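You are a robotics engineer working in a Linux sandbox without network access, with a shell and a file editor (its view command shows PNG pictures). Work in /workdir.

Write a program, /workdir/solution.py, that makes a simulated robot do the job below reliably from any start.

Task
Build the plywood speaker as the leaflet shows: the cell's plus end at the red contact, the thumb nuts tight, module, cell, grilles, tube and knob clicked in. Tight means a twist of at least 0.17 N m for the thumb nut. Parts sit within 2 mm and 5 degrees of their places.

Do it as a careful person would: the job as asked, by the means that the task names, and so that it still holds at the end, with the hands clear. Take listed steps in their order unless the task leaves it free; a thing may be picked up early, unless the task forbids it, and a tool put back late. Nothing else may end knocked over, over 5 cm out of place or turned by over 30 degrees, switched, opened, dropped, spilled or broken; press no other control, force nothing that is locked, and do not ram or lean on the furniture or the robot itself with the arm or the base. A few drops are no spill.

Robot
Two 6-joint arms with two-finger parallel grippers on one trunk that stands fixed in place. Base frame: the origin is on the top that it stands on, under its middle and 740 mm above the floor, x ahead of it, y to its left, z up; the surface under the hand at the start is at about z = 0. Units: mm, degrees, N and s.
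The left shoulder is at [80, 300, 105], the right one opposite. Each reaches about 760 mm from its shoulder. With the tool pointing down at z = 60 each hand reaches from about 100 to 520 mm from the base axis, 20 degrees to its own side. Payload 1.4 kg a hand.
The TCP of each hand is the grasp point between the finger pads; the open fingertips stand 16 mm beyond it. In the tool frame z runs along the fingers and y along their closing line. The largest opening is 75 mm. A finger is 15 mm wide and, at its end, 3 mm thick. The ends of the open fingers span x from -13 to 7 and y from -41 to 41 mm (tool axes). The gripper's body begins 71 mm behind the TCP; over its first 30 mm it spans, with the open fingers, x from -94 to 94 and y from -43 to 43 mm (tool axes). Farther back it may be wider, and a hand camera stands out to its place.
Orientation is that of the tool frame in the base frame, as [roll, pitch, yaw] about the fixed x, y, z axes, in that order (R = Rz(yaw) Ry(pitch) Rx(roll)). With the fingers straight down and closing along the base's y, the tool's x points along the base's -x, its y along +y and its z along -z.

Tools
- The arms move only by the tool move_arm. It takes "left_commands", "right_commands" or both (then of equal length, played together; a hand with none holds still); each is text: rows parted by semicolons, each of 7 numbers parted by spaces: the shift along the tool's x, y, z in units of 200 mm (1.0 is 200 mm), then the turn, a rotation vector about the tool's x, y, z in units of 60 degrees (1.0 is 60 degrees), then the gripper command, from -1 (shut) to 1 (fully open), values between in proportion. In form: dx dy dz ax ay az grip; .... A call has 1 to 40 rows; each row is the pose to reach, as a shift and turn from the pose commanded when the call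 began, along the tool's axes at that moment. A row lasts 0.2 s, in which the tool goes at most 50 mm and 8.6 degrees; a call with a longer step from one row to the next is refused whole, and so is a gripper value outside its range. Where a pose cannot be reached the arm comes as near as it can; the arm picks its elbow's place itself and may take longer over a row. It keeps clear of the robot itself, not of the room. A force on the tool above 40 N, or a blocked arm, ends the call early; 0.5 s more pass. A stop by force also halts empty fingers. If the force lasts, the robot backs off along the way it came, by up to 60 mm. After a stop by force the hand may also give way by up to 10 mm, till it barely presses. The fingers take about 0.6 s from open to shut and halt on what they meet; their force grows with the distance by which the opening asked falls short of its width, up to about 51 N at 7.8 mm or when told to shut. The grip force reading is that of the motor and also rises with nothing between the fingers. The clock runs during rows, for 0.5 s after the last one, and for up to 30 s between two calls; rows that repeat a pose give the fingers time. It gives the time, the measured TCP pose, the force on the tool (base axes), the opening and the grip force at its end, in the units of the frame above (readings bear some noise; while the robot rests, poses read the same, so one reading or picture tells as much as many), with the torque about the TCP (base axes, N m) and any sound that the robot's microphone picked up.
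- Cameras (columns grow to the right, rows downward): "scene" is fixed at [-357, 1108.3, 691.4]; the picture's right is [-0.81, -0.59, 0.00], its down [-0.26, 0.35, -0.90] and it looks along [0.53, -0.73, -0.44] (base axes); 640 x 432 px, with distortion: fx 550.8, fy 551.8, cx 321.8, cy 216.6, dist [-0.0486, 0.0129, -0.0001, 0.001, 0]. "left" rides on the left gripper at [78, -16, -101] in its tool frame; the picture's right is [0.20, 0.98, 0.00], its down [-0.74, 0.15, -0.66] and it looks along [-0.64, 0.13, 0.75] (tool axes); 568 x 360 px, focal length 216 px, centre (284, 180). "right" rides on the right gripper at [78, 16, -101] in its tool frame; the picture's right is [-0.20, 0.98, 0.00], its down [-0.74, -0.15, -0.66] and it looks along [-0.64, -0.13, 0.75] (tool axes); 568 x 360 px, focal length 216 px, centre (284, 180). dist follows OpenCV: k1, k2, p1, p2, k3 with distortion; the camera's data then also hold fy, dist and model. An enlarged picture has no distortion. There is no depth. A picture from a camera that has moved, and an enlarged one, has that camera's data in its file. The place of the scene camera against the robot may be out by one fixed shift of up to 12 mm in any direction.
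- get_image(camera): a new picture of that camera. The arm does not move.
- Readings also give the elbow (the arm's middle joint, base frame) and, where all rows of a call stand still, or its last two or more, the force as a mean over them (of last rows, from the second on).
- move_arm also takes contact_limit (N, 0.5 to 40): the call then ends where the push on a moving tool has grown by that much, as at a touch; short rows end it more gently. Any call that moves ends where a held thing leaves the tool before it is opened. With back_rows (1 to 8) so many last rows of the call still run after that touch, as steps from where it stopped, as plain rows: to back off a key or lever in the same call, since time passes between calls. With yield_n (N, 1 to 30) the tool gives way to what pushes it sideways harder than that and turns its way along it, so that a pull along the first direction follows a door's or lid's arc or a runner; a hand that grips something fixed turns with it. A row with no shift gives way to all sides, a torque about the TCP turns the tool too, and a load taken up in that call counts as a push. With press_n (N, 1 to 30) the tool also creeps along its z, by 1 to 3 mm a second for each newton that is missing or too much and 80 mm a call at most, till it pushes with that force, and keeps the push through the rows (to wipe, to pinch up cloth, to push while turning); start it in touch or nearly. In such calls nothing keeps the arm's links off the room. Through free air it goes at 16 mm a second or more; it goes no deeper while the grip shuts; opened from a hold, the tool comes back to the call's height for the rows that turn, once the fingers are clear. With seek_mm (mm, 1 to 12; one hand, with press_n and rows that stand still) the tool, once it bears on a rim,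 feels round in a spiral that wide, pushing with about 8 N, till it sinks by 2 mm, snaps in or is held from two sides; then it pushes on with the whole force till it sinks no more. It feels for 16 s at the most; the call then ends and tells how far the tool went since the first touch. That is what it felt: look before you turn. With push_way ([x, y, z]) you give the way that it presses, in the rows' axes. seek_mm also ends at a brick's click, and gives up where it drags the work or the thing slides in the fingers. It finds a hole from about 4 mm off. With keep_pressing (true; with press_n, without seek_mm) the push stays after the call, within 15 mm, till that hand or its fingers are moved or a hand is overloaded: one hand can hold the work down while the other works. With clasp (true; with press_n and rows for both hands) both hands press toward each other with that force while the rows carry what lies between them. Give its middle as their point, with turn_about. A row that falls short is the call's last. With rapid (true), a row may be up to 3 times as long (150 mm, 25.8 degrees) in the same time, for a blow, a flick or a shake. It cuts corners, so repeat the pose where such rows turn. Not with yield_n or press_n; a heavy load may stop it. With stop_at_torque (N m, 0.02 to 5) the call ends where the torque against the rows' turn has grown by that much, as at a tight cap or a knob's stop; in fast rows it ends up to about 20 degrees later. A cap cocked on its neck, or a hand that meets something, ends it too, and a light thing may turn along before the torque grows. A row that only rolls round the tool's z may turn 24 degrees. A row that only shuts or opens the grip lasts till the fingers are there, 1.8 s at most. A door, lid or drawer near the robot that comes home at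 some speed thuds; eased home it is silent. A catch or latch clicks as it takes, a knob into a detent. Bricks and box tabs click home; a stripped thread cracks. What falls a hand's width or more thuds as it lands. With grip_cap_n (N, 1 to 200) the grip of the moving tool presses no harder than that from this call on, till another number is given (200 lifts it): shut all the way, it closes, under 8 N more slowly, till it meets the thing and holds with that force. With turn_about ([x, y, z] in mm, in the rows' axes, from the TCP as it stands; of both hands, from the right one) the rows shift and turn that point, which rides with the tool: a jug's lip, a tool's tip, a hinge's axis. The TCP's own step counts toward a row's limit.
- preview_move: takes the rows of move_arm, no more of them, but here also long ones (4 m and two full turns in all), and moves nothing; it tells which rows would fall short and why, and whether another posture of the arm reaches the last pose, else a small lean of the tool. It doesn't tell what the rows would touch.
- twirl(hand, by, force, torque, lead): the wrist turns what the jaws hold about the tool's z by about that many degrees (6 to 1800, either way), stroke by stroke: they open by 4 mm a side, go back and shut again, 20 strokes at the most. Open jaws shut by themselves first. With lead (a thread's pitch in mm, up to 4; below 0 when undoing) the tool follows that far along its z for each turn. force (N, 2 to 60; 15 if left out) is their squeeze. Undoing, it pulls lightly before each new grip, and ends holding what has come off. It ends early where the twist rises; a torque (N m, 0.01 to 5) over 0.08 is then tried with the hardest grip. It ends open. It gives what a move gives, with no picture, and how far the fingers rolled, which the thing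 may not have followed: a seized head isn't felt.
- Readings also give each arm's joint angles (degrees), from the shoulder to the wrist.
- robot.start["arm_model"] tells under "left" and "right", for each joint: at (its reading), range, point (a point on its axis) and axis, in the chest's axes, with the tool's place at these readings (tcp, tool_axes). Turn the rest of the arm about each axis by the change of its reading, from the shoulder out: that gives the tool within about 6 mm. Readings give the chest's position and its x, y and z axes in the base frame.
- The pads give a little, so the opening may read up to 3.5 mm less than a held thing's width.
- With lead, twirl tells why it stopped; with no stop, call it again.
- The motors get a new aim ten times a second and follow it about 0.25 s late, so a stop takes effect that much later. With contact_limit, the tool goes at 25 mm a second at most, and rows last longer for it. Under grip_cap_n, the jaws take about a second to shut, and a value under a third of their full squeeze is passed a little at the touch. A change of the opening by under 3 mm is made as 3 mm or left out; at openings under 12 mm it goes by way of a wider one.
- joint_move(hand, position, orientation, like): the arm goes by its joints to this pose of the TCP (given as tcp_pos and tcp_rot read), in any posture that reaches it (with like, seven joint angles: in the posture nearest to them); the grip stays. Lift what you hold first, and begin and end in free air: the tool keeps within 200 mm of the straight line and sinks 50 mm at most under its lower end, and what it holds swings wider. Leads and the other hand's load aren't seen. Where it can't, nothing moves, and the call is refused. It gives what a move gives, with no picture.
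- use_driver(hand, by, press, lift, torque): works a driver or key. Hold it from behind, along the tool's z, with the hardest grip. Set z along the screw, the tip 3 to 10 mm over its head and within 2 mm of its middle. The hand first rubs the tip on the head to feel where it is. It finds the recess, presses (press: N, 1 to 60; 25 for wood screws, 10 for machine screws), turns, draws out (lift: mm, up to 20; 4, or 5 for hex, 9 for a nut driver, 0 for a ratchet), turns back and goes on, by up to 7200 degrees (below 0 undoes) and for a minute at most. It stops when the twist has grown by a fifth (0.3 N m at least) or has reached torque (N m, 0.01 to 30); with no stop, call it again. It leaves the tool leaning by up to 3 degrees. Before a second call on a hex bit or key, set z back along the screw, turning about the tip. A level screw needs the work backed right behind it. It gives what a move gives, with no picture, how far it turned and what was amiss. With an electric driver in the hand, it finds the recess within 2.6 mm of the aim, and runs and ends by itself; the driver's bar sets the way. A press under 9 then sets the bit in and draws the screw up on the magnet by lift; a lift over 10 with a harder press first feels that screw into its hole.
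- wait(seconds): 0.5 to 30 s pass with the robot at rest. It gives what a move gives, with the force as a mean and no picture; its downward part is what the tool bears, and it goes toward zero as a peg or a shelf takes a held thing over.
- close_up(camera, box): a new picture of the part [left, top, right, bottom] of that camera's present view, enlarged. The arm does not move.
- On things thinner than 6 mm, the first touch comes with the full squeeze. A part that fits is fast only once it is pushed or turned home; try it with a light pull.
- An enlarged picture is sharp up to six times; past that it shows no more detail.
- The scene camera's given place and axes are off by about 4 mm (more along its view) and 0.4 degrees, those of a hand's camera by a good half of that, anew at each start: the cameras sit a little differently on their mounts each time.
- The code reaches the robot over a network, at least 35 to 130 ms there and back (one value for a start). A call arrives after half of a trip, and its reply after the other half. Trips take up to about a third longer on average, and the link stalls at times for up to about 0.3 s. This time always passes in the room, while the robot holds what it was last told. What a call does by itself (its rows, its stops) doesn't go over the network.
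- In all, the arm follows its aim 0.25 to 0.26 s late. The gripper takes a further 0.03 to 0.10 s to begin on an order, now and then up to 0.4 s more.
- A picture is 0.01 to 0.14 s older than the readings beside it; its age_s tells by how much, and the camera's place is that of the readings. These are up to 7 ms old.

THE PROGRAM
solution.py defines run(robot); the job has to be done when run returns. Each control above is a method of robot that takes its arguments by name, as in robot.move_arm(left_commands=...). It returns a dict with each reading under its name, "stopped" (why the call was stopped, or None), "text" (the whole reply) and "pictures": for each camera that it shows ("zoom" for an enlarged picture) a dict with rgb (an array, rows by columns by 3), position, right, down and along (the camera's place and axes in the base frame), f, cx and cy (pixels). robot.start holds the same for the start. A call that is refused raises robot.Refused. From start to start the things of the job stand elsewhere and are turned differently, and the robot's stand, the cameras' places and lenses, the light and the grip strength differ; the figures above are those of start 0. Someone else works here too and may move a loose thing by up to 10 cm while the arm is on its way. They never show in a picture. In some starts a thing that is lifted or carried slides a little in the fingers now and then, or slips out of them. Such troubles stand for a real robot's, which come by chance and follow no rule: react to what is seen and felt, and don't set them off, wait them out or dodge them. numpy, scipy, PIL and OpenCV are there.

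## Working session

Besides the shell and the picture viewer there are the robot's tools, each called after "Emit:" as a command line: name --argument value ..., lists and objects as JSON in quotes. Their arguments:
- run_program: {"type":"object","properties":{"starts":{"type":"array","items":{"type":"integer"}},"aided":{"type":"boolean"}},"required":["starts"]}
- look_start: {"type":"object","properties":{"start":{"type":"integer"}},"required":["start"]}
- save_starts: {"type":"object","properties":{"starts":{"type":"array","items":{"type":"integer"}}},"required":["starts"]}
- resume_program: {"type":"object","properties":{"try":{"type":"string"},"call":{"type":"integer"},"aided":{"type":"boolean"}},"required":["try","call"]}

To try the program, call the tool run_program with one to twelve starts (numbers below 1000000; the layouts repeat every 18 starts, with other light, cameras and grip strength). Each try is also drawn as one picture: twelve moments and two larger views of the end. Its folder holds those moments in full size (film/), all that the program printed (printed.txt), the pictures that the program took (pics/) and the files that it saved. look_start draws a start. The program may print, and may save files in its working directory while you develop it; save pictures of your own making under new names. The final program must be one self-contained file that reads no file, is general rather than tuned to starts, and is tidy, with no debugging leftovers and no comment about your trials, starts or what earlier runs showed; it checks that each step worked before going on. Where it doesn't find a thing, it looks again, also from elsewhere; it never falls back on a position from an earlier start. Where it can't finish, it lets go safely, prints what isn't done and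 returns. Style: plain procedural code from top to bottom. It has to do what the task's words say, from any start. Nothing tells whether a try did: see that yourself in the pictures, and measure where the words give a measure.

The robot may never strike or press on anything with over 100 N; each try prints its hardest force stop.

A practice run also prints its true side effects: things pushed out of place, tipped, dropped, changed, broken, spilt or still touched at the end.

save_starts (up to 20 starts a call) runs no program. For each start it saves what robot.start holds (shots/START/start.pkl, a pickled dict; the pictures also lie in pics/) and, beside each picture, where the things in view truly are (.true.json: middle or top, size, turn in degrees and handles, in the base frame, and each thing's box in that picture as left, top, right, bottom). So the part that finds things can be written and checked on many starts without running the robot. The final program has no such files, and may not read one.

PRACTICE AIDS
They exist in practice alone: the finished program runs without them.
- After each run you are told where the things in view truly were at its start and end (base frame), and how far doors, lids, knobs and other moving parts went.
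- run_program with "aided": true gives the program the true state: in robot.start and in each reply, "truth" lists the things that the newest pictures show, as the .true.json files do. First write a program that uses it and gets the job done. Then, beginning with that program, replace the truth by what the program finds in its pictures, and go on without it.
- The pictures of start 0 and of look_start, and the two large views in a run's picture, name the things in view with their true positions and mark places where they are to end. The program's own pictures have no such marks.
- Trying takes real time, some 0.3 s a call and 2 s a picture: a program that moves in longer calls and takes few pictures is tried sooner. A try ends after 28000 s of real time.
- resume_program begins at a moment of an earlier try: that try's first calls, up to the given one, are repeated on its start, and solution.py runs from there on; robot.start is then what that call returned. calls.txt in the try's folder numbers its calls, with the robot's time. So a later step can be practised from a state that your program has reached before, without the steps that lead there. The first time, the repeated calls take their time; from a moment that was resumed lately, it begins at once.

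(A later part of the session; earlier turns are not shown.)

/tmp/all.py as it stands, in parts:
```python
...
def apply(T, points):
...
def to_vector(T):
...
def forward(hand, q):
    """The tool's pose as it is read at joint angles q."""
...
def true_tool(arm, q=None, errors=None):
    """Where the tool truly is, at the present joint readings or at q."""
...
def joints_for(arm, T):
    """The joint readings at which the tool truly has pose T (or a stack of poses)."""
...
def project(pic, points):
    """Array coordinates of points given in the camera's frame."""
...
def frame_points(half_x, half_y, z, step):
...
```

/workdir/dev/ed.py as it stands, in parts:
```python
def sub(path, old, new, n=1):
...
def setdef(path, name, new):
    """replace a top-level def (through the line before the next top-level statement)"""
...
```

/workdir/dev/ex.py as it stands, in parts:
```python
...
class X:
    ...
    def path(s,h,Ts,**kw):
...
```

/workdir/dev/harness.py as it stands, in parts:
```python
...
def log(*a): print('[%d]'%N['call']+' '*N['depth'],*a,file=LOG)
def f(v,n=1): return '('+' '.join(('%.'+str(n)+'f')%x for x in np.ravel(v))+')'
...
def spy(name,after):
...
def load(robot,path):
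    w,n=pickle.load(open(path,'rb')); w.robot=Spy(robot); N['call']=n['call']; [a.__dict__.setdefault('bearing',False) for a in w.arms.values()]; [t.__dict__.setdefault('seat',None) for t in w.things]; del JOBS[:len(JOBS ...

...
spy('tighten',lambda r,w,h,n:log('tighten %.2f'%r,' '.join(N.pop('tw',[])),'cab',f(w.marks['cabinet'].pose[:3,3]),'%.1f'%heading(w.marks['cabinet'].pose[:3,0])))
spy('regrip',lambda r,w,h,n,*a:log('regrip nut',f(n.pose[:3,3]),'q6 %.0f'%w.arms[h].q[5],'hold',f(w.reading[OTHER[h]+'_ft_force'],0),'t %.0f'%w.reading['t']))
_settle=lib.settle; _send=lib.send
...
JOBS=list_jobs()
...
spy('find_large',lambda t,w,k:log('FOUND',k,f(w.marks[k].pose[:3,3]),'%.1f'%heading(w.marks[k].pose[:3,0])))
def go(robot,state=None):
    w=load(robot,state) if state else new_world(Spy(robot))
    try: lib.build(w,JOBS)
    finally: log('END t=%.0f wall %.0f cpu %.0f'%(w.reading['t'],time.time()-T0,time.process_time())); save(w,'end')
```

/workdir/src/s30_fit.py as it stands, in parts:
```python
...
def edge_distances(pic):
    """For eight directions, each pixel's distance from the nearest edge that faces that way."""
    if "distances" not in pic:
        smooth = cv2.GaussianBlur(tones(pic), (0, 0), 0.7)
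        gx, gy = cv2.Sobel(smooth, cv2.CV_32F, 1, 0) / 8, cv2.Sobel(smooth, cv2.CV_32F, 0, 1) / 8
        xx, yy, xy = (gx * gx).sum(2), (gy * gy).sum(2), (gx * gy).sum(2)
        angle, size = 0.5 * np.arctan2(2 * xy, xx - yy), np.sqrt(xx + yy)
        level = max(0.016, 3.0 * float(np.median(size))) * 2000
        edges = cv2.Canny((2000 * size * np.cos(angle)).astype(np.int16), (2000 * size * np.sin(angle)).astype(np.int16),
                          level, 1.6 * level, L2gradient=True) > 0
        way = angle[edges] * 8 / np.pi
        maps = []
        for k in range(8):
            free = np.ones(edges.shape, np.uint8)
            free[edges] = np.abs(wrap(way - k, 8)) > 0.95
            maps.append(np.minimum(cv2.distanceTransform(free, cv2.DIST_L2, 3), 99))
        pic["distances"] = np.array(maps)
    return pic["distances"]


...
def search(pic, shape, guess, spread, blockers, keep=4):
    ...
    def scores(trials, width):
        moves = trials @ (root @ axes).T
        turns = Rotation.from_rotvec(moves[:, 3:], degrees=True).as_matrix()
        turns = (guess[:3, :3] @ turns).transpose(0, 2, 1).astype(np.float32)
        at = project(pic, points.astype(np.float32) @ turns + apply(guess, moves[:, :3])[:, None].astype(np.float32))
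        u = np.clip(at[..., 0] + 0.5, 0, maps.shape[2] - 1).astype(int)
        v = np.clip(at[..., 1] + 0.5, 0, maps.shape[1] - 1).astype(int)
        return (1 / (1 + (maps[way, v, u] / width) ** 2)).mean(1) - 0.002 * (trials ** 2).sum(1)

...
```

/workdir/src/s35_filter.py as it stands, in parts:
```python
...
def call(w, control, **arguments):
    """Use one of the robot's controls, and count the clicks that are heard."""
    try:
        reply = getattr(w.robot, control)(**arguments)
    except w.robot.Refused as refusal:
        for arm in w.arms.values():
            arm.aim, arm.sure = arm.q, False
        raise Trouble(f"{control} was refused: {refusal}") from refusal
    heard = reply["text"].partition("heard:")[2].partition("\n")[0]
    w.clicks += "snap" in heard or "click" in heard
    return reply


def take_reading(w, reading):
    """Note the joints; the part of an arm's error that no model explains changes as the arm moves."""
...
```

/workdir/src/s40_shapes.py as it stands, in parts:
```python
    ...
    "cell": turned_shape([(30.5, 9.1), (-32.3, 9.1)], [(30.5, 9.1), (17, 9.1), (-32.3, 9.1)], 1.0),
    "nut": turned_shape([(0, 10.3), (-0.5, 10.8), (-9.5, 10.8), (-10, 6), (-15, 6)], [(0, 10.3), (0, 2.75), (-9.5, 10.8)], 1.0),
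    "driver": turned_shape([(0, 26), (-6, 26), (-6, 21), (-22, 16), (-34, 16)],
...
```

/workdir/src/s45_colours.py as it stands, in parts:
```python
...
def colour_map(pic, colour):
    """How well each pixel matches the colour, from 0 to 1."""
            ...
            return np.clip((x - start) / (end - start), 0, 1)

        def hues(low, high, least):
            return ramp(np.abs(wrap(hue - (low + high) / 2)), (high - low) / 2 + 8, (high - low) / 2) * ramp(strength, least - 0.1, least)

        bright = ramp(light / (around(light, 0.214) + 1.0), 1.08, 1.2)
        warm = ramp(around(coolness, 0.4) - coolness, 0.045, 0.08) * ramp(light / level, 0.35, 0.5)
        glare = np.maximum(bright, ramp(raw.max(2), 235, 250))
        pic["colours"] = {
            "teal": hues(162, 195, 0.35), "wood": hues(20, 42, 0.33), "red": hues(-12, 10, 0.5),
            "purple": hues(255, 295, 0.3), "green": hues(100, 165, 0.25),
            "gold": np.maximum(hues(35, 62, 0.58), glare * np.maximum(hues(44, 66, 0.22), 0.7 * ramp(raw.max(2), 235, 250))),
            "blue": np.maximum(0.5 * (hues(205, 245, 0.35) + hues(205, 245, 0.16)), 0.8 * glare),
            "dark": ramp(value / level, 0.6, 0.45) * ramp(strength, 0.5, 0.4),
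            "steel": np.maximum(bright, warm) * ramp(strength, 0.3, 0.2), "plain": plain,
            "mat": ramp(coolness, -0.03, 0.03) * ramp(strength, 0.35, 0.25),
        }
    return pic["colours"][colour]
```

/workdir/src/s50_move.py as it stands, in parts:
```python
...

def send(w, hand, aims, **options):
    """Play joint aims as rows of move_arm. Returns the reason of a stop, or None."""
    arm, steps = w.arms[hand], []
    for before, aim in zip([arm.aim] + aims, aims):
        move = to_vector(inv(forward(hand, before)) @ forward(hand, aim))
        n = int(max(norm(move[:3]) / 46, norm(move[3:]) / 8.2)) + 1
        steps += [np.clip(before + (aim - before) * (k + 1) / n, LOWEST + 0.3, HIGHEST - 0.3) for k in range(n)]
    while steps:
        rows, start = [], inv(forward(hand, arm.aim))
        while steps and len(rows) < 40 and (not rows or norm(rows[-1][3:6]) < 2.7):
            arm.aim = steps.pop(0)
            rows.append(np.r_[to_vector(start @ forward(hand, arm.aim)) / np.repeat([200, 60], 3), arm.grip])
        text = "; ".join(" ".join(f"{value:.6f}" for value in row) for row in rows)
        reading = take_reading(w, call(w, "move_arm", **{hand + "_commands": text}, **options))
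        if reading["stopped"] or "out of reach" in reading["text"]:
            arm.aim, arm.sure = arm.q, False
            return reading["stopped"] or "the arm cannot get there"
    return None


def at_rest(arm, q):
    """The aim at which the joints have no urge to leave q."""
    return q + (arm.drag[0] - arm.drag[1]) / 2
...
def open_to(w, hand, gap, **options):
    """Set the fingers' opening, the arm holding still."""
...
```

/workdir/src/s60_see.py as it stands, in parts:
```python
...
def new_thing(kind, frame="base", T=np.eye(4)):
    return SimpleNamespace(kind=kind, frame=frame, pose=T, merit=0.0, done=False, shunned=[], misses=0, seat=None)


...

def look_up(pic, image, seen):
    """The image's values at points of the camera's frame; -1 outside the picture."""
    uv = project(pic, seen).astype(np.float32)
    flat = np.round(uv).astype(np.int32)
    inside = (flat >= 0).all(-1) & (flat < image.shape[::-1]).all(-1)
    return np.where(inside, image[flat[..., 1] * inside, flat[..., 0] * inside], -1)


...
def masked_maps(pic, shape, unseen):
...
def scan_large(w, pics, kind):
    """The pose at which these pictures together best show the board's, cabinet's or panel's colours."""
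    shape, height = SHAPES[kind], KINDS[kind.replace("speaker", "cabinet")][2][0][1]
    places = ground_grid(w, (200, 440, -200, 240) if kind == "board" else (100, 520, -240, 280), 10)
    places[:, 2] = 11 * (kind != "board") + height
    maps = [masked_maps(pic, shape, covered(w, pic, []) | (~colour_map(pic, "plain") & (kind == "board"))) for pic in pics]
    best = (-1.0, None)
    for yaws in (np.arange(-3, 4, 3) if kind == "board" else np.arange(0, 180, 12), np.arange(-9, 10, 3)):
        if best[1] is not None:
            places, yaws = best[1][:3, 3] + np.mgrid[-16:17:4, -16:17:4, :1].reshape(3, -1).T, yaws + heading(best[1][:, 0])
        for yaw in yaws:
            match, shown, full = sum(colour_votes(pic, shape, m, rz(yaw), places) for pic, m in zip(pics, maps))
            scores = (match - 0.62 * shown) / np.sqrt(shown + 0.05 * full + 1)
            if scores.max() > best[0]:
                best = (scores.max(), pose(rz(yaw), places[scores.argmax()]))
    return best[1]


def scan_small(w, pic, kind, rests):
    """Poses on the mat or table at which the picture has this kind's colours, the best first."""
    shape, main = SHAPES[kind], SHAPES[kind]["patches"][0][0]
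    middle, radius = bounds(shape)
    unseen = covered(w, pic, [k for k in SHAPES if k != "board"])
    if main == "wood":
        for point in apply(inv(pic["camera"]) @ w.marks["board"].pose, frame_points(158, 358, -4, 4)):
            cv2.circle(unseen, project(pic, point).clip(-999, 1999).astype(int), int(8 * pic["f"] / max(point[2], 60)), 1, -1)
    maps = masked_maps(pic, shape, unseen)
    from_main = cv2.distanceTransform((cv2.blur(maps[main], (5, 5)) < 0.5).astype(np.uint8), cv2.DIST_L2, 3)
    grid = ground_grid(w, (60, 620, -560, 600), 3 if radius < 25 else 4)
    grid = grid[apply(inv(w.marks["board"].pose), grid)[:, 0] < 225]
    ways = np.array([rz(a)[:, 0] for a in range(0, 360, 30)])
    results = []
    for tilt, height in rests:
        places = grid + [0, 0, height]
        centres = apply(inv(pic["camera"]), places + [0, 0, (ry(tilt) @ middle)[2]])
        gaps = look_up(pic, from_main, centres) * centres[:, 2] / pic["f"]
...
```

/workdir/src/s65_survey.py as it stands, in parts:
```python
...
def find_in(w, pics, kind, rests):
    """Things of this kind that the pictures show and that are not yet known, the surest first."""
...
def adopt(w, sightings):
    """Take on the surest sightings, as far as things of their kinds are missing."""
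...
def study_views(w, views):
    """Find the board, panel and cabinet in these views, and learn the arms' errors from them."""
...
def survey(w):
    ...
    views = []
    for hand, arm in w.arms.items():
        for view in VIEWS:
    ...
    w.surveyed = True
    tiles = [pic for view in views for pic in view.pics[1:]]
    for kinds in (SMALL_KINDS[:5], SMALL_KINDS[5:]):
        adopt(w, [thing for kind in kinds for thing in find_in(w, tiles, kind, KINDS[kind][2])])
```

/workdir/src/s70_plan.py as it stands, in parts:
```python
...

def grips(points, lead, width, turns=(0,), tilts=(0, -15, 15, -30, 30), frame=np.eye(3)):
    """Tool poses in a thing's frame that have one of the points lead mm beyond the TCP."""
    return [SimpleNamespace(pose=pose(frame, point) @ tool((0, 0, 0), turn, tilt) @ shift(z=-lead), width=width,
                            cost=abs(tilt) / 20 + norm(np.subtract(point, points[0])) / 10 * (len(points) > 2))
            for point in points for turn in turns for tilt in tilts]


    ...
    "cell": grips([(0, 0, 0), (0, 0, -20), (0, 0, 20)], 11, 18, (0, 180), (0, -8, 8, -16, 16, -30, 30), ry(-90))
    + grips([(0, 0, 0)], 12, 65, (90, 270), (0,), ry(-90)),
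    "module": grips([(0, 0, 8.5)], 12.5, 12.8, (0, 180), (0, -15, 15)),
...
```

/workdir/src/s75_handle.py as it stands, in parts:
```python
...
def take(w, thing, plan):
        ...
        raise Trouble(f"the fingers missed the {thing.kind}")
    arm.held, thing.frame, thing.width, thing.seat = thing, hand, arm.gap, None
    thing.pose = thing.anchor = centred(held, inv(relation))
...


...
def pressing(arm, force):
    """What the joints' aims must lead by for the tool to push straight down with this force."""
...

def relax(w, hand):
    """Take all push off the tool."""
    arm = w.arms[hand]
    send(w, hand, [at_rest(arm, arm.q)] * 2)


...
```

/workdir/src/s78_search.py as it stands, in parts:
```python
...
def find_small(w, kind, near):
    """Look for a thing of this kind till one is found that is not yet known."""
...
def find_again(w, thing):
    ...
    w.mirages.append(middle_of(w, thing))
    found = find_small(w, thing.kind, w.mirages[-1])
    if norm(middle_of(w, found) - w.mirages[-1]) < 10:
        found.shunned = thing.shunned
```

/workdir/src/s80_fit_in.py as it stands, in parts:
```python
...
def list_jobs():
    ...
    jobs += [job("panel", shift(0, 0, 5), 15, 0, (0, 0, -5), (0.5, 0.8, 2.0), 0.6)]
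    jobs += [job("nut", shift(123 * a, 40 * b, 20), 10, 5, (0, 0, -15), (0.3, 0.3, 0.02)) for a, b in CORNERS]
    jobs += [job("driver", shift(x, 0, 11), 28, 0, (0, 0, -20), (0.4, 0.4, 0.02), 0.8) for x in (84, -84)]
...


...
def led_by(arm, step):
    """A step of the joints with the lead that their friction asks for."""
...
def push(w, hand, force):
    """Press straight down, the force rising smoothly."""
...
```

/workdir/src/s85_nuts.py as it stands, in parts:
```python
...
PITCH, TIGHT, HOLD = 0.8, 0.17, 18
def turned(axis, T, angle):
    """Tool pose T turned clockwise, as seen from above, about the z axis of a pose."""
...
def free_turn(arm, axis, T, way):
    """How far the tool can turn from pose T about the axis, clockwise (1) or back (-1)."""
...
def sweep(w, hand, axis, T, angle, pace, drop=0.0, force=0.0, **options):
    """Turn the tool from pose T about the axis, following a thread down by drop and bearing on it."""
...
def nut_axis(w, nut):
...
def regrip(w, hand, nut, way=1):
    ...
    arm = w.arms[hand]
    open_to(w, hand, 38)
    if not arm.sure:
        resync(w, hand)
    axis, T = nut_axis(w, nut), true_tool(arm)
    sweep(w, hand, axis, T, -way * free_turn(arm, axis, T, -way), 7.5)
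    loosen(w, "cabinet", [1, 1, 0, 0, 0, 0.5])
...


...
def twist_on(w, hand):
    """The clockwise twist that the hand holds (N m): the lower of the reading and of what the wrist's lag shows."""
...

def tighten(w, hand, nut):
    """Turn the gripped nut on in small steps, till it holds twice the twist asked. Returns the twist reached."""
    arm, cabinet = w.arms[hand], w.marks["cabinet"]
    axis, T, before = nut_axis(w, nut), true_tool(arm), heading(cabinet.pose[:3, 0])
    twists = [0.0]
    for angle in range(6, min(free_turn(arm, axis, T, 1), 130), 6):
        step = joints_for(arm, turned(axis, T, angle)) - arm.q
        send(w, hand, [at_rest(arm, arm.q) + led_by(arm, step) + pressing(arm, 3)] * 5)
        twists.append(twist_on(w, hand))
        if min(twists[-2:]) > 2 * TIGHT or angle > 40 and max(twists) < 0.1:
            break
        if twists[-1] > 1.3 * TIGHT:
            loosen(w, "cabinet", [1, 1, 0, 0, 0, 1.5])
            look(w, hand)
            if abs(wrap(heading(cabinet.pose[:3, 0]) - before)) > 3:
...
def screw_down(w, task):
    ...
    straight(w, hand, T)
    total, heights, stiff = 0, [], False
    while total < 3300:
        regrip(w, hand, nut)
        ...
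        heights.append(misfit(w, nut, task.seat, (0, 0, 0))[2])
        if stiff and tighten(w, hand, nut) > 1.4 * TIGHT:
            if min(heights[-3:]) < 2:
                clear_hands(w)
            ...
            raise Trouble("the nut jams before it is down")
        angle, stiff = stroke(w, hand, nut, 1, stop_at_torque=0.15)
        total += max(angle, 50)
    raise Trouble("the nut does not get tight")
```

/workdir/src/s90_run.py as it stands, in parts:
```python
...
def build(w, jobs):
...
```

```bash
cd /workdir/dev && export OMP_NUM_THREADS=1 && python3 - <<'E'
from ed import *
sub('src/s70_plan.py','''    + grips([(0, 0, 0)], 12, 65,''','''    + grips([(0, 0, 0), (0, 0, -20), (0, 0, 20)], 14.3, 18, (0, 180), (0, -10, 10), ry(-90), cost=4)
    + grips([(0, 0, 0)], 12, 65,''')
sub('src/s70_plan.py','frame=np.eye(3)):','frame=np.eye(3), cost=0):')
sub('src/s70_plan.py','cost=abs(tilt) / 20 +','cost=cost + abs(tilt) / 20 +')
sub('src/s40_shapes.py','''[(0, 10.3), (-0.5, 10.8), (-9.5, 10.8), (-10, 6), (-15, 6)], [(0, 10.3), (0, 2.75), (-9.5, 10.8)]''','''[(0, 10.3), (-0.8, 11), (-9.3, 11), (-10, 6), (-15, 6)], [(0, 10.3), (0, 2.75), (-9.3, 11)]''')
sub('src/s80_fit_in.py','20), 10, 5,','20), 10, 5.5,')
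# sounds
sub('src/s35_filter.py','''    w.clicks += "snap" in heard or "click" in heard
''','''    w.clicks += heard.count("snap") + heard.count("click") - heard.count("pop")
''')
sub('src/s35_filter.py','and count the clicks that are heard.','and count the clicks that are heard, less the parts that pop out.')
sub('src/s80_fit_in.py','''            break
    relax(w, hand)


def sight_in_seat''','''            break
    push(w, hand, 2)


def sight_in_seat''')
# send: long turns and rapid rows
setdef('src/s50_move.py','send','''
def send(w, hand, aims, **options):
    """Play joint aims as rows of move_arm. Returns the reason of a stop, or None."""
    arm, steps, stride = w.arms[hand], [], 3 if options.get("rapid") else 1
    for before, aim in zip([arm.aim] + aims, aims):
        move = to_vector(inv(forward(hand, before)) @ forward(hand, aim))
        n = int(max(norm(move[:3]) / 46, norm(move[3:]) / 8.2) / stride) + 1
        steps += [np.clip(before + (aim - before) * (k + 1) / n, LOWEST + 0.3, HIGHEST - 0.3) for k in range(n)]
    while steps:
        rows, start, turn = [], inv(forward(hand, arm.aim)), np.zeros(3)
        while steps and len(rows) < 40 and norm(turn) < 240:
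            arm.aim = steps.pop(0)
            move = to_vector(start @ forward(hand, arm.aim))
            turn = move[3:] * (1 - 360 / norm(move[3:])) if norm(move[3:] - turn) > 180 else move[3:]
            rows.append(np.r_[move[:3] / 200, turn / 60, arm.grip])
        text = "; ".join(" ".join(f"{value:.6f}" for value in row) for row in rows)
        reading = take_reading(w, call(w, "move_arm", **{hand + "_commands": text}, **options))
        if reading["stopped"] or "out of reach" in reading["text"]:
            arm.aim, arm.sure = arm.q, False
            return reading["stopped"] or "the arm cannot get there"
    return None
''')
sub('src/s85_nuts.py','''    open_to(w, hand, 38)
    if not arm.sure:''','''    open_to(w, hand, 42)
    if not arm.sure:''')
sub('src/s85_nuts.py','-way), 7.5)','-way), 20, rapid=True)')
setdef('src/s85_nuts.py','stroke','''
def stroke(w, hand, nut, way, pace=7.5, **options):
    """Turn the gripped nut as far as the arm can. Returns the angle, and whether the twist rose."""
    arm = w.arms[hand]
    axis, T = nut_axis(w, nut), true_tool(arm)
    angle = way * free_turn(arm, axis, T, way)
    stiff = sweep(w, hand, axis, T, angle, pace, angle * PITCH / 360, 2, rapid=pace > 8, **options)
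    return abs(to_vector(inv(T) @ true_tool(arm))[5]), bool(stiff)
''')
sub('src/s85_nuts.py','''        angle, stiff = stroke(w, hand, nut, 1, stop_at_torque=0.15)
''','''        far = min(heights) > 1.7 and not stiff
        angle, stiff = stroke(w, hand, nut, 1, 17 if far else 7.5, stop_at_torque=0.25 if far else 0.15)
''')
setdef('src/s85_nuts.py','tighten','''
def tighten(w, hand, nut):
    """Turn the gripped nut on in small steps, till it holds well over the twist asked. Returns the twist reached."""
    arm = w.arms[hand]
    axis, T, twists = nut_axis(w, nut), true_tool(arm), [0.0] * 3
    for angle in range(8, min(free_turn(arm, axis, T, 1), 160), 8):
        step = joints_for(arm, turned(axis, T, angle)) - arm.q
        send(w, hand, [at_rest(arm, arm.q) + led_by(arm, step) + pressing(arm, 3)] * 3)
        twists.append(twist_on(w, hand))
        if np.mean(twists[-3:]) > 1.85 * TIGHT or min(twists[-2:]) > 2.2 * TIGHT or angle > 40 and max(twists) < 0.1:
            break
    relax(w, hand)
    return np.mean(sorted(twists)[-2:])
''')
sub('src/s85_nuts.py','> 1.4 * TIGHT:','> 1.6 * TIGHT:')
# search: holders are no dark parts; keep looking round the first place
sub('src/s60_see.py','''    maps = masked_maps(pic, shape, unseen)
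''','''    if main == "dark":
        bars = [(x, y + side, z) for x in range(-48, 49, 4) for y in (200, 260) for side in (-4, 4) for z in (2, 9)]
        blot(pic, unseen, apply(w.marks["board"].pose, bars), 4)
    maps = masked_maps(pic, shape, unseen)
''')
sub('src/s60_see.py','''        for point in apply(inv(pic["camera"]) @ w.marks["board"].pose, frame_points(158, 358, -4, 4)):
            cv2.circle(unseen, project(pic, point).clip(-999, 1999).astype(int), int(8 * pic["f"] / max(point[2], 60)), 1, -1)
''','''        blot(pic, unseen, apply(w.marks["board"].pose, frame_points(158, 358, -4, 4)), 8)
''')
sub('src/s60_see.py','''def look_up(''','''def blot(pic, mask, points, radius):
    """Mark in the mask what lies within so many mm of these points of the base frame."""
    for point in apply(inv(pic["camera"]), points):
        cv2.circle(mask, project(pic, point).clip(-999, 1999).astype(int), int(radius * pic["f"] / max(point[2], 60)), 1, -1)


def look_up(''')
sub('src/s60_see.py','misses=0, seat=None)','misses=0, seat=None, home=None)')
sub('src/s78_search.py','''    found = find_small(w, thing.kind, w.mirages[-1])
''','''    home = w.mirages[-1] if thing.home is None else thing.home
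    found = find_small(w, thing.kind, home)
    found.home = home
''')
sub('src/s75_handle.py','''    arm.held, thing.frame, thing.width, thing.seat = thing, hand, arm.gap, None''','''    arm.held, thing.frame, thing.width, thing.seat, thing.home = thing, hand, arm.gap, None, None''')
sub('dev/harness.py',"[t.__dict__.setdefault('seat',None) for t in w.things]","[t.__dict__.setdefault(k,None) for t in w.things for k in ('seat','home')]")
sub('dev/harness.py',"'q6 %.0f'%w.arms[h].q[5],","'q6 %.0f'%w.arms[h].q[5],'wall %.0f'%(time.time()-T0),")
E
python3 t_plan.py 1 15 3 14 | cut -c1-40
cat > ../solution.py <<'E'
import sys; sys.path.insert(0,'/workdir/dev')
from harness import *
def run(robot):
    spy('stroke',lambda r,w,h,*a,**k:log('stroke',r,a[2:],f(w.reading[h+'_ft_force']),f(w.reading[h+'_moment'],2),'t',w.reading['t']))
    w=load(robot,'/workdir/runs/036_start4/state_05.pkl'); del JOBS[1:]
    lib.build(w,JOBS); log('END wall %.0f'%(time.time()-T0))
E
```

```text
1 (190,8) caL0 ceL33* moL6 paL3 paL2 paR
15 (190,23) caR0 ceL25 moL1 paL3 paL2 pa
3 (240,6) caR0 ceL16* moL6 paL5 paL2 paR
14 (240,8) caL4 ceL13* moL6 paL4 paL2 pa
```

Emit:
resume_program --try "036_start4" --call 283

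```text
start 4: the program ran to its end; ended at 580 s after 159 calls; force stops 0; side effects: none; picture: runs/038_start4/film.png
truly, at the start (base frame, mm): speaker cabinet middle [209.0, -40.0, 49.0], turned -122.0 degrees; speaker front panel middle [410.0, -27.0, 24.0], turned -90.0 degrees; partition middle [340.0, 173.0, 34.0], turned -90.0 degrees; loudspeaker driver middle [448.0, 173.0, 28.0], turned -90.0 degrees; partition middle [340.0, 233.0, 34.0], turned -90.0 degrees; loudspeaker driver middle [401.0, 278.0, 28.0], turned 103.0 degrees; amplifier module middle [230.0, 178.0, 39.0], turned -90.0 degrees; rechargeable cell middle [230.0, 268.0, 22.0], turned -90.0 degrees; thumb nut middle [202.0, -239.0, 19.0], turned -26.0 degrees; thumb nut middle [280.0, -227.0, 19.0], turned -90.0 degrees; thumb nut middle [216.0, -304.0, 19.0], turned -45.0 degrees; thumb nut middle [263.0, -337.0, 19.0], turned 96.0 degrees; grille middle [440.0, -232.0, 16.0], turned -90.0 degrees; grille middle [440.0, -322.0, 16.0], turned -90.0 degrees; bass tube middle [350.0, -232.0, 26.0], turned -90.0 degrees; round knob middle [350.0, -302.0, 19.0], turned -90.0 degrees
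truly, at the end (base frame, mm): speaker cabinet middle [239.0, 0.0, 49.0], turned -90.0 degrees; speaker front panel middle [238.0, 0.0, 74.0], turned -90.0 degrees; loudspeaker driver middle [448.0, 173.0, 28.0], turned -90.0 degrees; loudspeaker driver middle [401.0, 278.0, 28.0], turned 103.0 degrees; rechargeable cell middle [261.0, 0.0, 36.0], turned -90.0 degrees; thumb nut middle [202.0, -239.0, 19.0], turned -26.0 degrees; thumb nut middle [198.0, 123.0, 83.0], turned -57.0 degrees; thumb nut middle [216.0, -304.0, 19.0], turned -45.0 degrees; thumb nut middle [263.0, -337.0, 19.0], turned 96.0 degrees; grille middle [440.0, -232.0, 16.0], turned -90.0 degrees; grille middle [440.0, -322.0, 16.0], turned -90.0 degrees; bass tube middle [350.0, -232.0, 26.0], turned -90.0 degrees; round knob middle [350.0, -302.0, 19.0], turned -90.0 degrees; teal t-shirt middle [294.0, 487.0, 36.0], its own corners (two of the hem, then the upper outer ends) [[239.0, 442.0, 1.0], [276.0, 558.0, 1.0], [217.0, 487.0, 4.0], [318.0, 407.0, 1.0]], the middle of its top edge [253.0, 407.0, 22.0], 14% lying open; folded grey t-shirt middle [364.0, -591.0, 29.0], turned -89.0 degrees; folded grey t-shirt middle [381.0, -586.0, 9.0], turned -91.0 degrees
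```

```bash
cd /workdir && grep -E "=====|FINAL|PRINT|tighten|FOUND|END|  ! |regrip|stroke|watch|lower_in|TRACE" runs/038_start4/log.txt | sed 's/\/0\.[0-9]*//g' | cut -c1-130
```

```text
[283] ===== nut t=345 wall 1
[304] watch (-1.17 -0.51 24.82)(-0.9 -0.1 -0.0)
[315] watch (0.41 0.66 12.54)(-0.3 0.9 -0.3)
[318] watch (0.15 0.27 12.73)(-0.5 1.0 -1.1)
[324]  watch (0.94 -0.36 5.90)(-0.4 -0.2 -0.3)
[324] lower_in True
[349] regrip nut (-122.2 -39.9 25.8) q6 101 wall 141 hold (-0 0 16) t 422
[350] stroke (np.float64(140.55432138158324), False) (17,) (-0.3 0.4 -0.2) (-0.22 -0.07 0.09) t 426.6
[356] regrip nut (-122.2 -39.8 25.2) q6 101 wall 179 hold (-1 -1 17) t 434
[357] stroke (np.float64(140.62450140206124), False) (17,) (-0.9 1.7 0.2) (-0.27 -0.19 0.00) t 438.7
[363] regrip nut (-122.2 -39.8 24.6) q6 101 wall 217 hold (-0 -0 17) t 447
[364] stroke (np.float64(140.75082631853488), False) (17,) (-0.2 1.2 0.0) (-0.24 -0.19 0.03) t 451.1
[372] regrip nut (-122.1 -39.8 24.4) q6 102 wall 258 hold (0 0 16) t 462
[373] stroke (np.float64(140.63985569291248), False) (17,) (-0.4 1.5 0.8) (-0.26 -0.08 0.00) t 466.0
[380] regrip nut (-122.2 -39.8 23.8) q6 102 wall 294 hold (-1 -1 17) t 475
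[381] stroke (np.float64(141.0507377482284), False) (17,) (-1.6 1.5 0.1) (-0.23 -0.18 0.06) t 479.0
[388] regrip nut (-122.2 -39.8 23.4) q6 102 wall 330 hold (0 -1 17) t 488
[389] stroke (np.float64(141.15103838494457), False) (17,) (0.3 0.4 0.2) (-0.30 -0.15 0.07) t 492.0
[395] regrip nut (-122.2 -39.8 22.9) q6 102 wall 366 hold (-0 0 17) t 500
[396] stroke (np.float64(140.9442072831137), False) (17,) (-1.7 1.3 -0.4) (-0.33 -0.16 0.04) t 504.0
[403] regrip nut (-122.2 -39.8 22.4) q6 101 wall 408 hold (-0 -1 17) t 514
[404] stroke (np.float64(140.77943018783017), False) (17,) (-1.8 0.7 -0.8) (-0.22 -0.07 0.06) t 517.8
[410] regrip nut (-122.1 -39.8 21.9) q6 101 wall 448 hold (-0 -1 17) t 526
[411] stroke (np.float64(140.57251387544048), False) (17,) (-1.7 1.1 0.0) (-0.11 -0.16 0.01) t 529.8
[417] regrip nut (-122.2 -39.8 21.4) q6 101 wall 486 hold (-1 -1 16) t 538
[418]     ! move_arm stopped in row 27 (left hand): the torque grew by the amount asked; the commanded pose is now the measured on
[418] stroke (np.float64(175.73151239442439), True) (7.5,) (0.6 1.9 0.6) (-0.02 0.16 -0.10) t 545.9
[426] regrip nut (-122.1 -39.8 21.1) q6 101 wall 539 hold (0 -1 0) t 555
[435] tighten 0.43 0.26 0.30 0.22 0.22 0.39 0.47 cab (239.5 0.0 70.6) -89.6
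[440] FINAL nut (0.87 0.18 1.09)(-0.4 -0.1 -0.0)
[442] END wall 602
```

```bash
cd /workdir/dev && python3 - <<'E'
from ed import *
sub('src/s85_nuts.py','''Returns the angle, and whether the twist rose."""''','''Returns whether the twist rose."""''')
sub('src/s85_nuts.py','''    stiff = sweep(w, hand, axis, T, angle, pace, angle * PITCH / 360, 2, rapid=pace > 8, **options)
    return abs(to_vector(inv(T) @ true_tool(arm))[5]), bool(stiff)
''','''    return bool(sweep(w, hand, axis, T, angle, pace, angle * PITCH / 360, 2, rapid=pace > 8, **options))
''')
sub('src/s85_nuts.py','''    total, heights, stiff = 0, [], False
    while total < 3300:''','''    heights, stiff = [], False
    for _ in range(30):''')
sub('src/s85_nuts.py','''        angle, stiff = stroke(''','''        stiff = stroke(''')
sub('src/s85_nuts.py','''        total += max(angle, 50)
''','')
sub('src/s85_nuts.py','min(heights[-3:]) < 2:','min(heights[-3:]) < 2.5:')
sub('src/s85_nuts.py','min(heights) > 1.7 and','min(heights) > 1.8 and')
sub('dev/harness.py','''def go(robot,state=None):
''','''def go(robot,state=None,nuts=True):
    if not nuts: lib.screw_down=lambda w,t:None
''')
sub('dev/harness.py',"""    finally: log('END""","""    except Exception: log('PRINT CRASH',traceback.format_exc()); raise
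    finally: log('END""")
E
cat > ../solution.py <<'E'
import sys; sys.path.insert(0,'/workdir/dev')
from harness import *
def run(robot):
    go(robot,nuts=False)
E
```

```text
(no output)
```

Emit:
run_program --starts '[19,21,25,33,24,30,26,32]'

```text
start 19: the simulator could not run this start; take another

start 21: the simulator could not run this start; take another

start 25: the program did not end by itself; ended at 42 s after 54 calls; force stops 0; side effects: none; picture: runs/039_start25/film.png
truly, at the start (base frame, mm): speaker cabinet middle [223.0, -5.0, 49.0], turned 100.0 degrees; speaker front panel middle [410.0, -27.0, 24.0], turned -90.0 degrees; partition middle [340.0, 173.0, 34.0], turned -90.0 degrees; loudspeaker driver middle [448.0, 173.0, 28.0], turned -90.0 degrees; partition middle [340.0, 233.0, 34.0], turned -90.0 degrees; loudspeaker driver middle [421.0, 291.0, 28.0], turned 51.0 degrees; amplifier module middle [230.0, 178.0, 39.0], turned -90.0 degrees; rechargeable cell middle [192.0, 262.0, 20.0], turned -64.0 degrees; thumb nut middle [216.0, -218.0, 19.0], turned -56.0 degrees; thumb nut middle [296.0, -213.0, 19.0], turned -60.0 degrees; thumb nut middle [212.0, -344.0, 19.0], turned 84.0 degrees; thumb nut middle [248.0, -298.0, 19.0], turned -40.0 degrees; grille middle [440.0, -232.0, 16.0], turned -90.0 degrees; grille middle [507.0, -333.0, 14.0], turned -144.0 degrees; bass tube middle [350.0, -232.0, 26.0], turned -90.0 degrees; round knob middle [350.0, -302.0, 19.0], turned -90.0 degrees
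truly, at the end (base frame, mm): speaker cabinet middle [223.0, -5.0, 49.0], turned 100.0 degrees; speaker front panel middle [410.0, -27.0, 24.0], turned -90.0 degrees; partition middle [340.0, 173.0, 34.0], turned -90.0 degrees; loudspeaker driver middle [448.0, 173.0, 28.0], turned -90.0 degrees; partition middle [340.0, 233.0, 34.0], turned -90.0 degrees; loudspeaker driver middle [421.0, 291.0, 28.0], turned 51.0 degrees; amplifier module middle [230.0, 178.0, 39.0], turned -90.0 degrees; rechargeable cell middle [192.0, 262.0, 20.0], turned -64.0 degrees; thumb nut middle [216.0, -218.0, 19.0], turned -56.0 degrees; thumb nut middle [296.0, -213.0, 19.0], turned -60.0 degrees; thumb nut middle [212.0, -344.0, 19.0], turned 84.0 degrees; thumb nut middle [248.0, -298.0, 19.0], turned -40.0 degrees; grille middle [440.0, -232.0, 16.0], turned -90.0 degrees; grille middle [507.0, -333.0, 14.0], turned -144.0 degrees; bass tube middle [350.0, -232.0, 26.0], turned -90.0 degrees; round knob middle [350.0, -302.0, 19.0], turned -90.0 degrees

start 33: the simulator could not run this start; take another

start 24: the simulator could not run this start; take another

start 30: the simulator could not run this start; take another

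start 26: the simulator could not run this start; take another

start 32: the simulator could not run this start; take another
```

```bash
cd /workdir; ls -d runs/039*; for d in runs/039*; do echo $d $(ls $d | tr '\n' ' '); tail -2 $d/log.txt 2>/dev/null| cut -c1-150; tail -3 $d/printed.txt 2>/dev/null; done; free -m; cat /sys/fs/cgroup/memory.max /sys/fs/cgroup/memory.peak /sys/fs/cgroup/memory.events 2>/dev/null; dmesg 2>/dev/null | tail -5; ps aux --sort=-rss | head -5 | cut -c1-150
```

```text
runs/039_start19
runs/039_start21
runs/039_start24
runs/039_start25
runs/039_start26
runs/039_start30
runs/039_start32
runs/039_start33
runs/039_start19 log.txt pics printed.txt solution.py views.pkl
runs/039_start21 log.txt pics printed.txt solution.py views.pkl
runs/039_start24 log.txt pics printed.txt solution.py views.pkl
runs/039_start25 calls.txt film film.png log.txt pics printed.txt solution.py views.pkl
runs/039_start26 log.txt pics printed.txt solution.py views.pkl
runs/039_start30 log.txt pics printed.txt solution.py views.pkl
runs/039_start32 log.txt pics printed.txt solution.py views.pkl
runs/039_start33 log.txt pics printed.txt solution.py views.pkl
               total        used        free      shared  buff/cache   available
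Mem:            3984         318        3727          13         126        3666
Swap:              0           0           0
USER       PID %CPU %MEM    VSZ   RSS TTY      STAT START   TIME COMMAND
root         1  0.3  0.3  66064 13680 ?        S<Ll 07:26   1:22 /process_api --firecracker-init --addr 0.0.0.0:2024 --max-ws-buffer-size 32768 --bloc
agent     6996  0.0  0.1   7112  4208 ?        R    14:51   0:00 ps aux --sort=-rss
agent     6998  0.0  0.0   7696  3332 ?        S    14:51   0:00 cut -c1-150
```

```bash
cd /workdir/dev && export OMP_NUM_THREADS=1 && cat t_sv.py | head -30; cat > mem.py <<'E'
import resource
from lib import *
def rss(): return resource.getrusage(resource.RUSAGE_SELF).ru_maxrss//1024
print('import',rss())
w,views=pickle.load(open('/workdir/runs/039_start19/views.pkl','rb')); print('load',rss())
study_views(w,views); print('study',rss(),time.process_time()); w.surveyed=True
tiles=[p for v in views for p in v.pics[1:]]
for kinds in (SMALL_KINDS[:5], SMALL_KINDS[5:]):
    adopt(w,[t for k in kinds for t in find_in(w,tiles,k,KINDS[k][2])]); print('small',rss(),time.process_time())
print(len(w.things),{k:(str(v.dtype),v.nbytes>>10) for k,v in {**tiles[0],**tiles[0]['colours']}.items() if hasattr(v,'nbytes') and v.nbytes>9999})
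E
python3 mem.py
```

```text
# full offline survey on runs/017 views
from lib import *
from truth import truth
import sys
for a in sys.argv[1:]:
    k=int(a); w,views=pickle.load(open(sorted(glob.glob(f'/workdir/runs/*_start{k}/views.pkl'))[-1],'rb')); TR=truth(k); t0=time.time()
    study_views(w,views); w.surveyed=True; t1=time.time()
    B=[t for t in TR if t['kind']=='board'][0]; org=np.r_[B['centre'][:2],11]; s=''
    for n in('cabinet','panel'):
        t=[t for t in TR if t['kind']==n][0]; T=inv(w.marks['board'].pose)@w.marks[n].pose
        s+=' %s %.0f/%.0f'%(n[:3],norm((T[:3,3]+org-t['centre'])[:2]),wrap(heading(T[:3,0])-t['yaw']))
    pics=[p for v in views for p in v.pics[1:]]; ALL=[]
    for kinds in (SMALL_KINDS[:5],SMALL_KINDS[5:]):
        S=[th for kind in kinds for th in find_in(w,pics,kind,KINDS[kind][2])]; adopt(w,S); ALL+=S
    for kind in SMALL_KINDS:
        out=[]; rej=0; tr=[t for t in TR if t['kind']==kind]
        for th in [t for t in ALL if t.kind==kind]:
            c=apply(th.pose,bounds(SHAPES[kind])[0]); ok=any(th is t for t in w.things)
            d=min([norm(c+org-t['centre']) for t in tr],default=-1)
            if ok or (not rej and not overlaps(w,th) and th.merit>-.3): out.append('%s%.0f:%.1f'%('('*(not ok),d,th.merit)); rej+=not ok
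        s+=' %s%s %s%s|'%(kind[:3],'?'*(KINDS[kind][0]-len(tr)),' '.join(out),' MISS'*(KINDS[kind][0]-sum(t.kind==kind for t in w.things)))
    print(k,'%.0f+%.0fs'%(t1-t0,time.time()-t1),s,flush=True)
    for v in views:
      for p in v.pics:
        for x in('tones','distances','colours'): p.pop(x,0)
    pickle.dump((w,views),open(f'/tmp/ws{k}.pkl','wb'))
import 80
load 102
study 392 11.757579786
small 710 26.592012372
small 757 68.508197171
15 {'rgb': ('uint8', 599), 'tones': ('float32', 2396), 'distances': ('float32', 6390), 'teal': ('float32', 798), 'wood': ('float32', 798), 'red': ('float32', 798), 'purple': ('float32', 798), 'green': ('float32', 798), 'gold': ('float32', 798), 'blue': ('float32', 798), 'dark': ('float32', 798), 'steel': ('float32', 798), 'plain': ('bool', 199), 'mat': ('float32', 798)}
```

```bash
cd /workdir/dev && export OMP_NUM_THREADS=1 && python3 - <<'E'
from ed import *
sub('src/s30_fit.py','''maps.append(np.minimum(cv2.distanceTransform(free, cv2.DIST_L2, 3), 99))''','''maps.append(cv2.convertScaleAbs(cv2.distanceTransform(free, cv2.DIST_L2, 3).clip(0, 63), alpha=4))''')
sub('src/s30_fit.py',"""each pixel's distance from the nearest edge that faces that way.""","""each pixel's distance in quarter pixels from the nearest edge that faces that way.""")
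sub('src/s30_fit.py','(maps[way, v, u] / width)','(maps[way, v, u] / np.float32(4 * width))')
sub('src/s45_colours.py','''        pic["colours"] = {
            "teal"''','''        maps = {
            "teal"''')
sub('src/s45_colours.py','''    return pic["colours"][colour]''','''        pic["colours"] = {name: (match * np.float32(255)).astype(np.uint8) for name, match in maps.items()}
    return pic["colours"][colour] / np.float32(255)''')
sub('src/s60_see.py','(~colour_map(pic, "plain") & (kind == "board"))','((colour_map(pic, "plain") < 0.5) & (kind == "board"))')
sub('src/s65_survey.py','''    tiles = [pic for view in views for pic in view.pics[1:]]
    for kinds''','''    tiles = [pic for view in views for pic in view.pics[1:]]
    views.clear()
    for kinds''')
sub('dev/mem.py','for kinds in','views.clear()\nfor kinds in')
E
grep -n "plain" ../src/*.py | grep -v s45; python3 mem.py
```

```text
../src/s35_filter.py:36:    """Note the joints; the part of an arm's error that no model explains changes as the arm moves."""
../src/s60_see.py:192:    maps = [masked_maps(pic, shape, covered(w, pic, []) | ((colour_map(pic, "plain") < 0.5) & (kind == "board"))) for pic in pics]
import 81
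load 102
study 255 12.246128036
small 264 29.377770902
small 290 74.373213659
15 {'rgb': ('uint8', 599), 'tones': ('float32', 2396), 'distances': ('uint8', 1597), 'teal': ('uint8', 199), 'wood': ('uint8', 199), 'red': ('uint8', 199), 'purple': ('uint8', 199), 'green': ('uint8', 199), 'gold': ('uint8', 199), 'blue': ('uint8', 199), 'dark': ('uint8', 199), 'steel': ('uint8', 199), 'plain': ('uint8', 199), 'mat': ('uint8', 199)}
```

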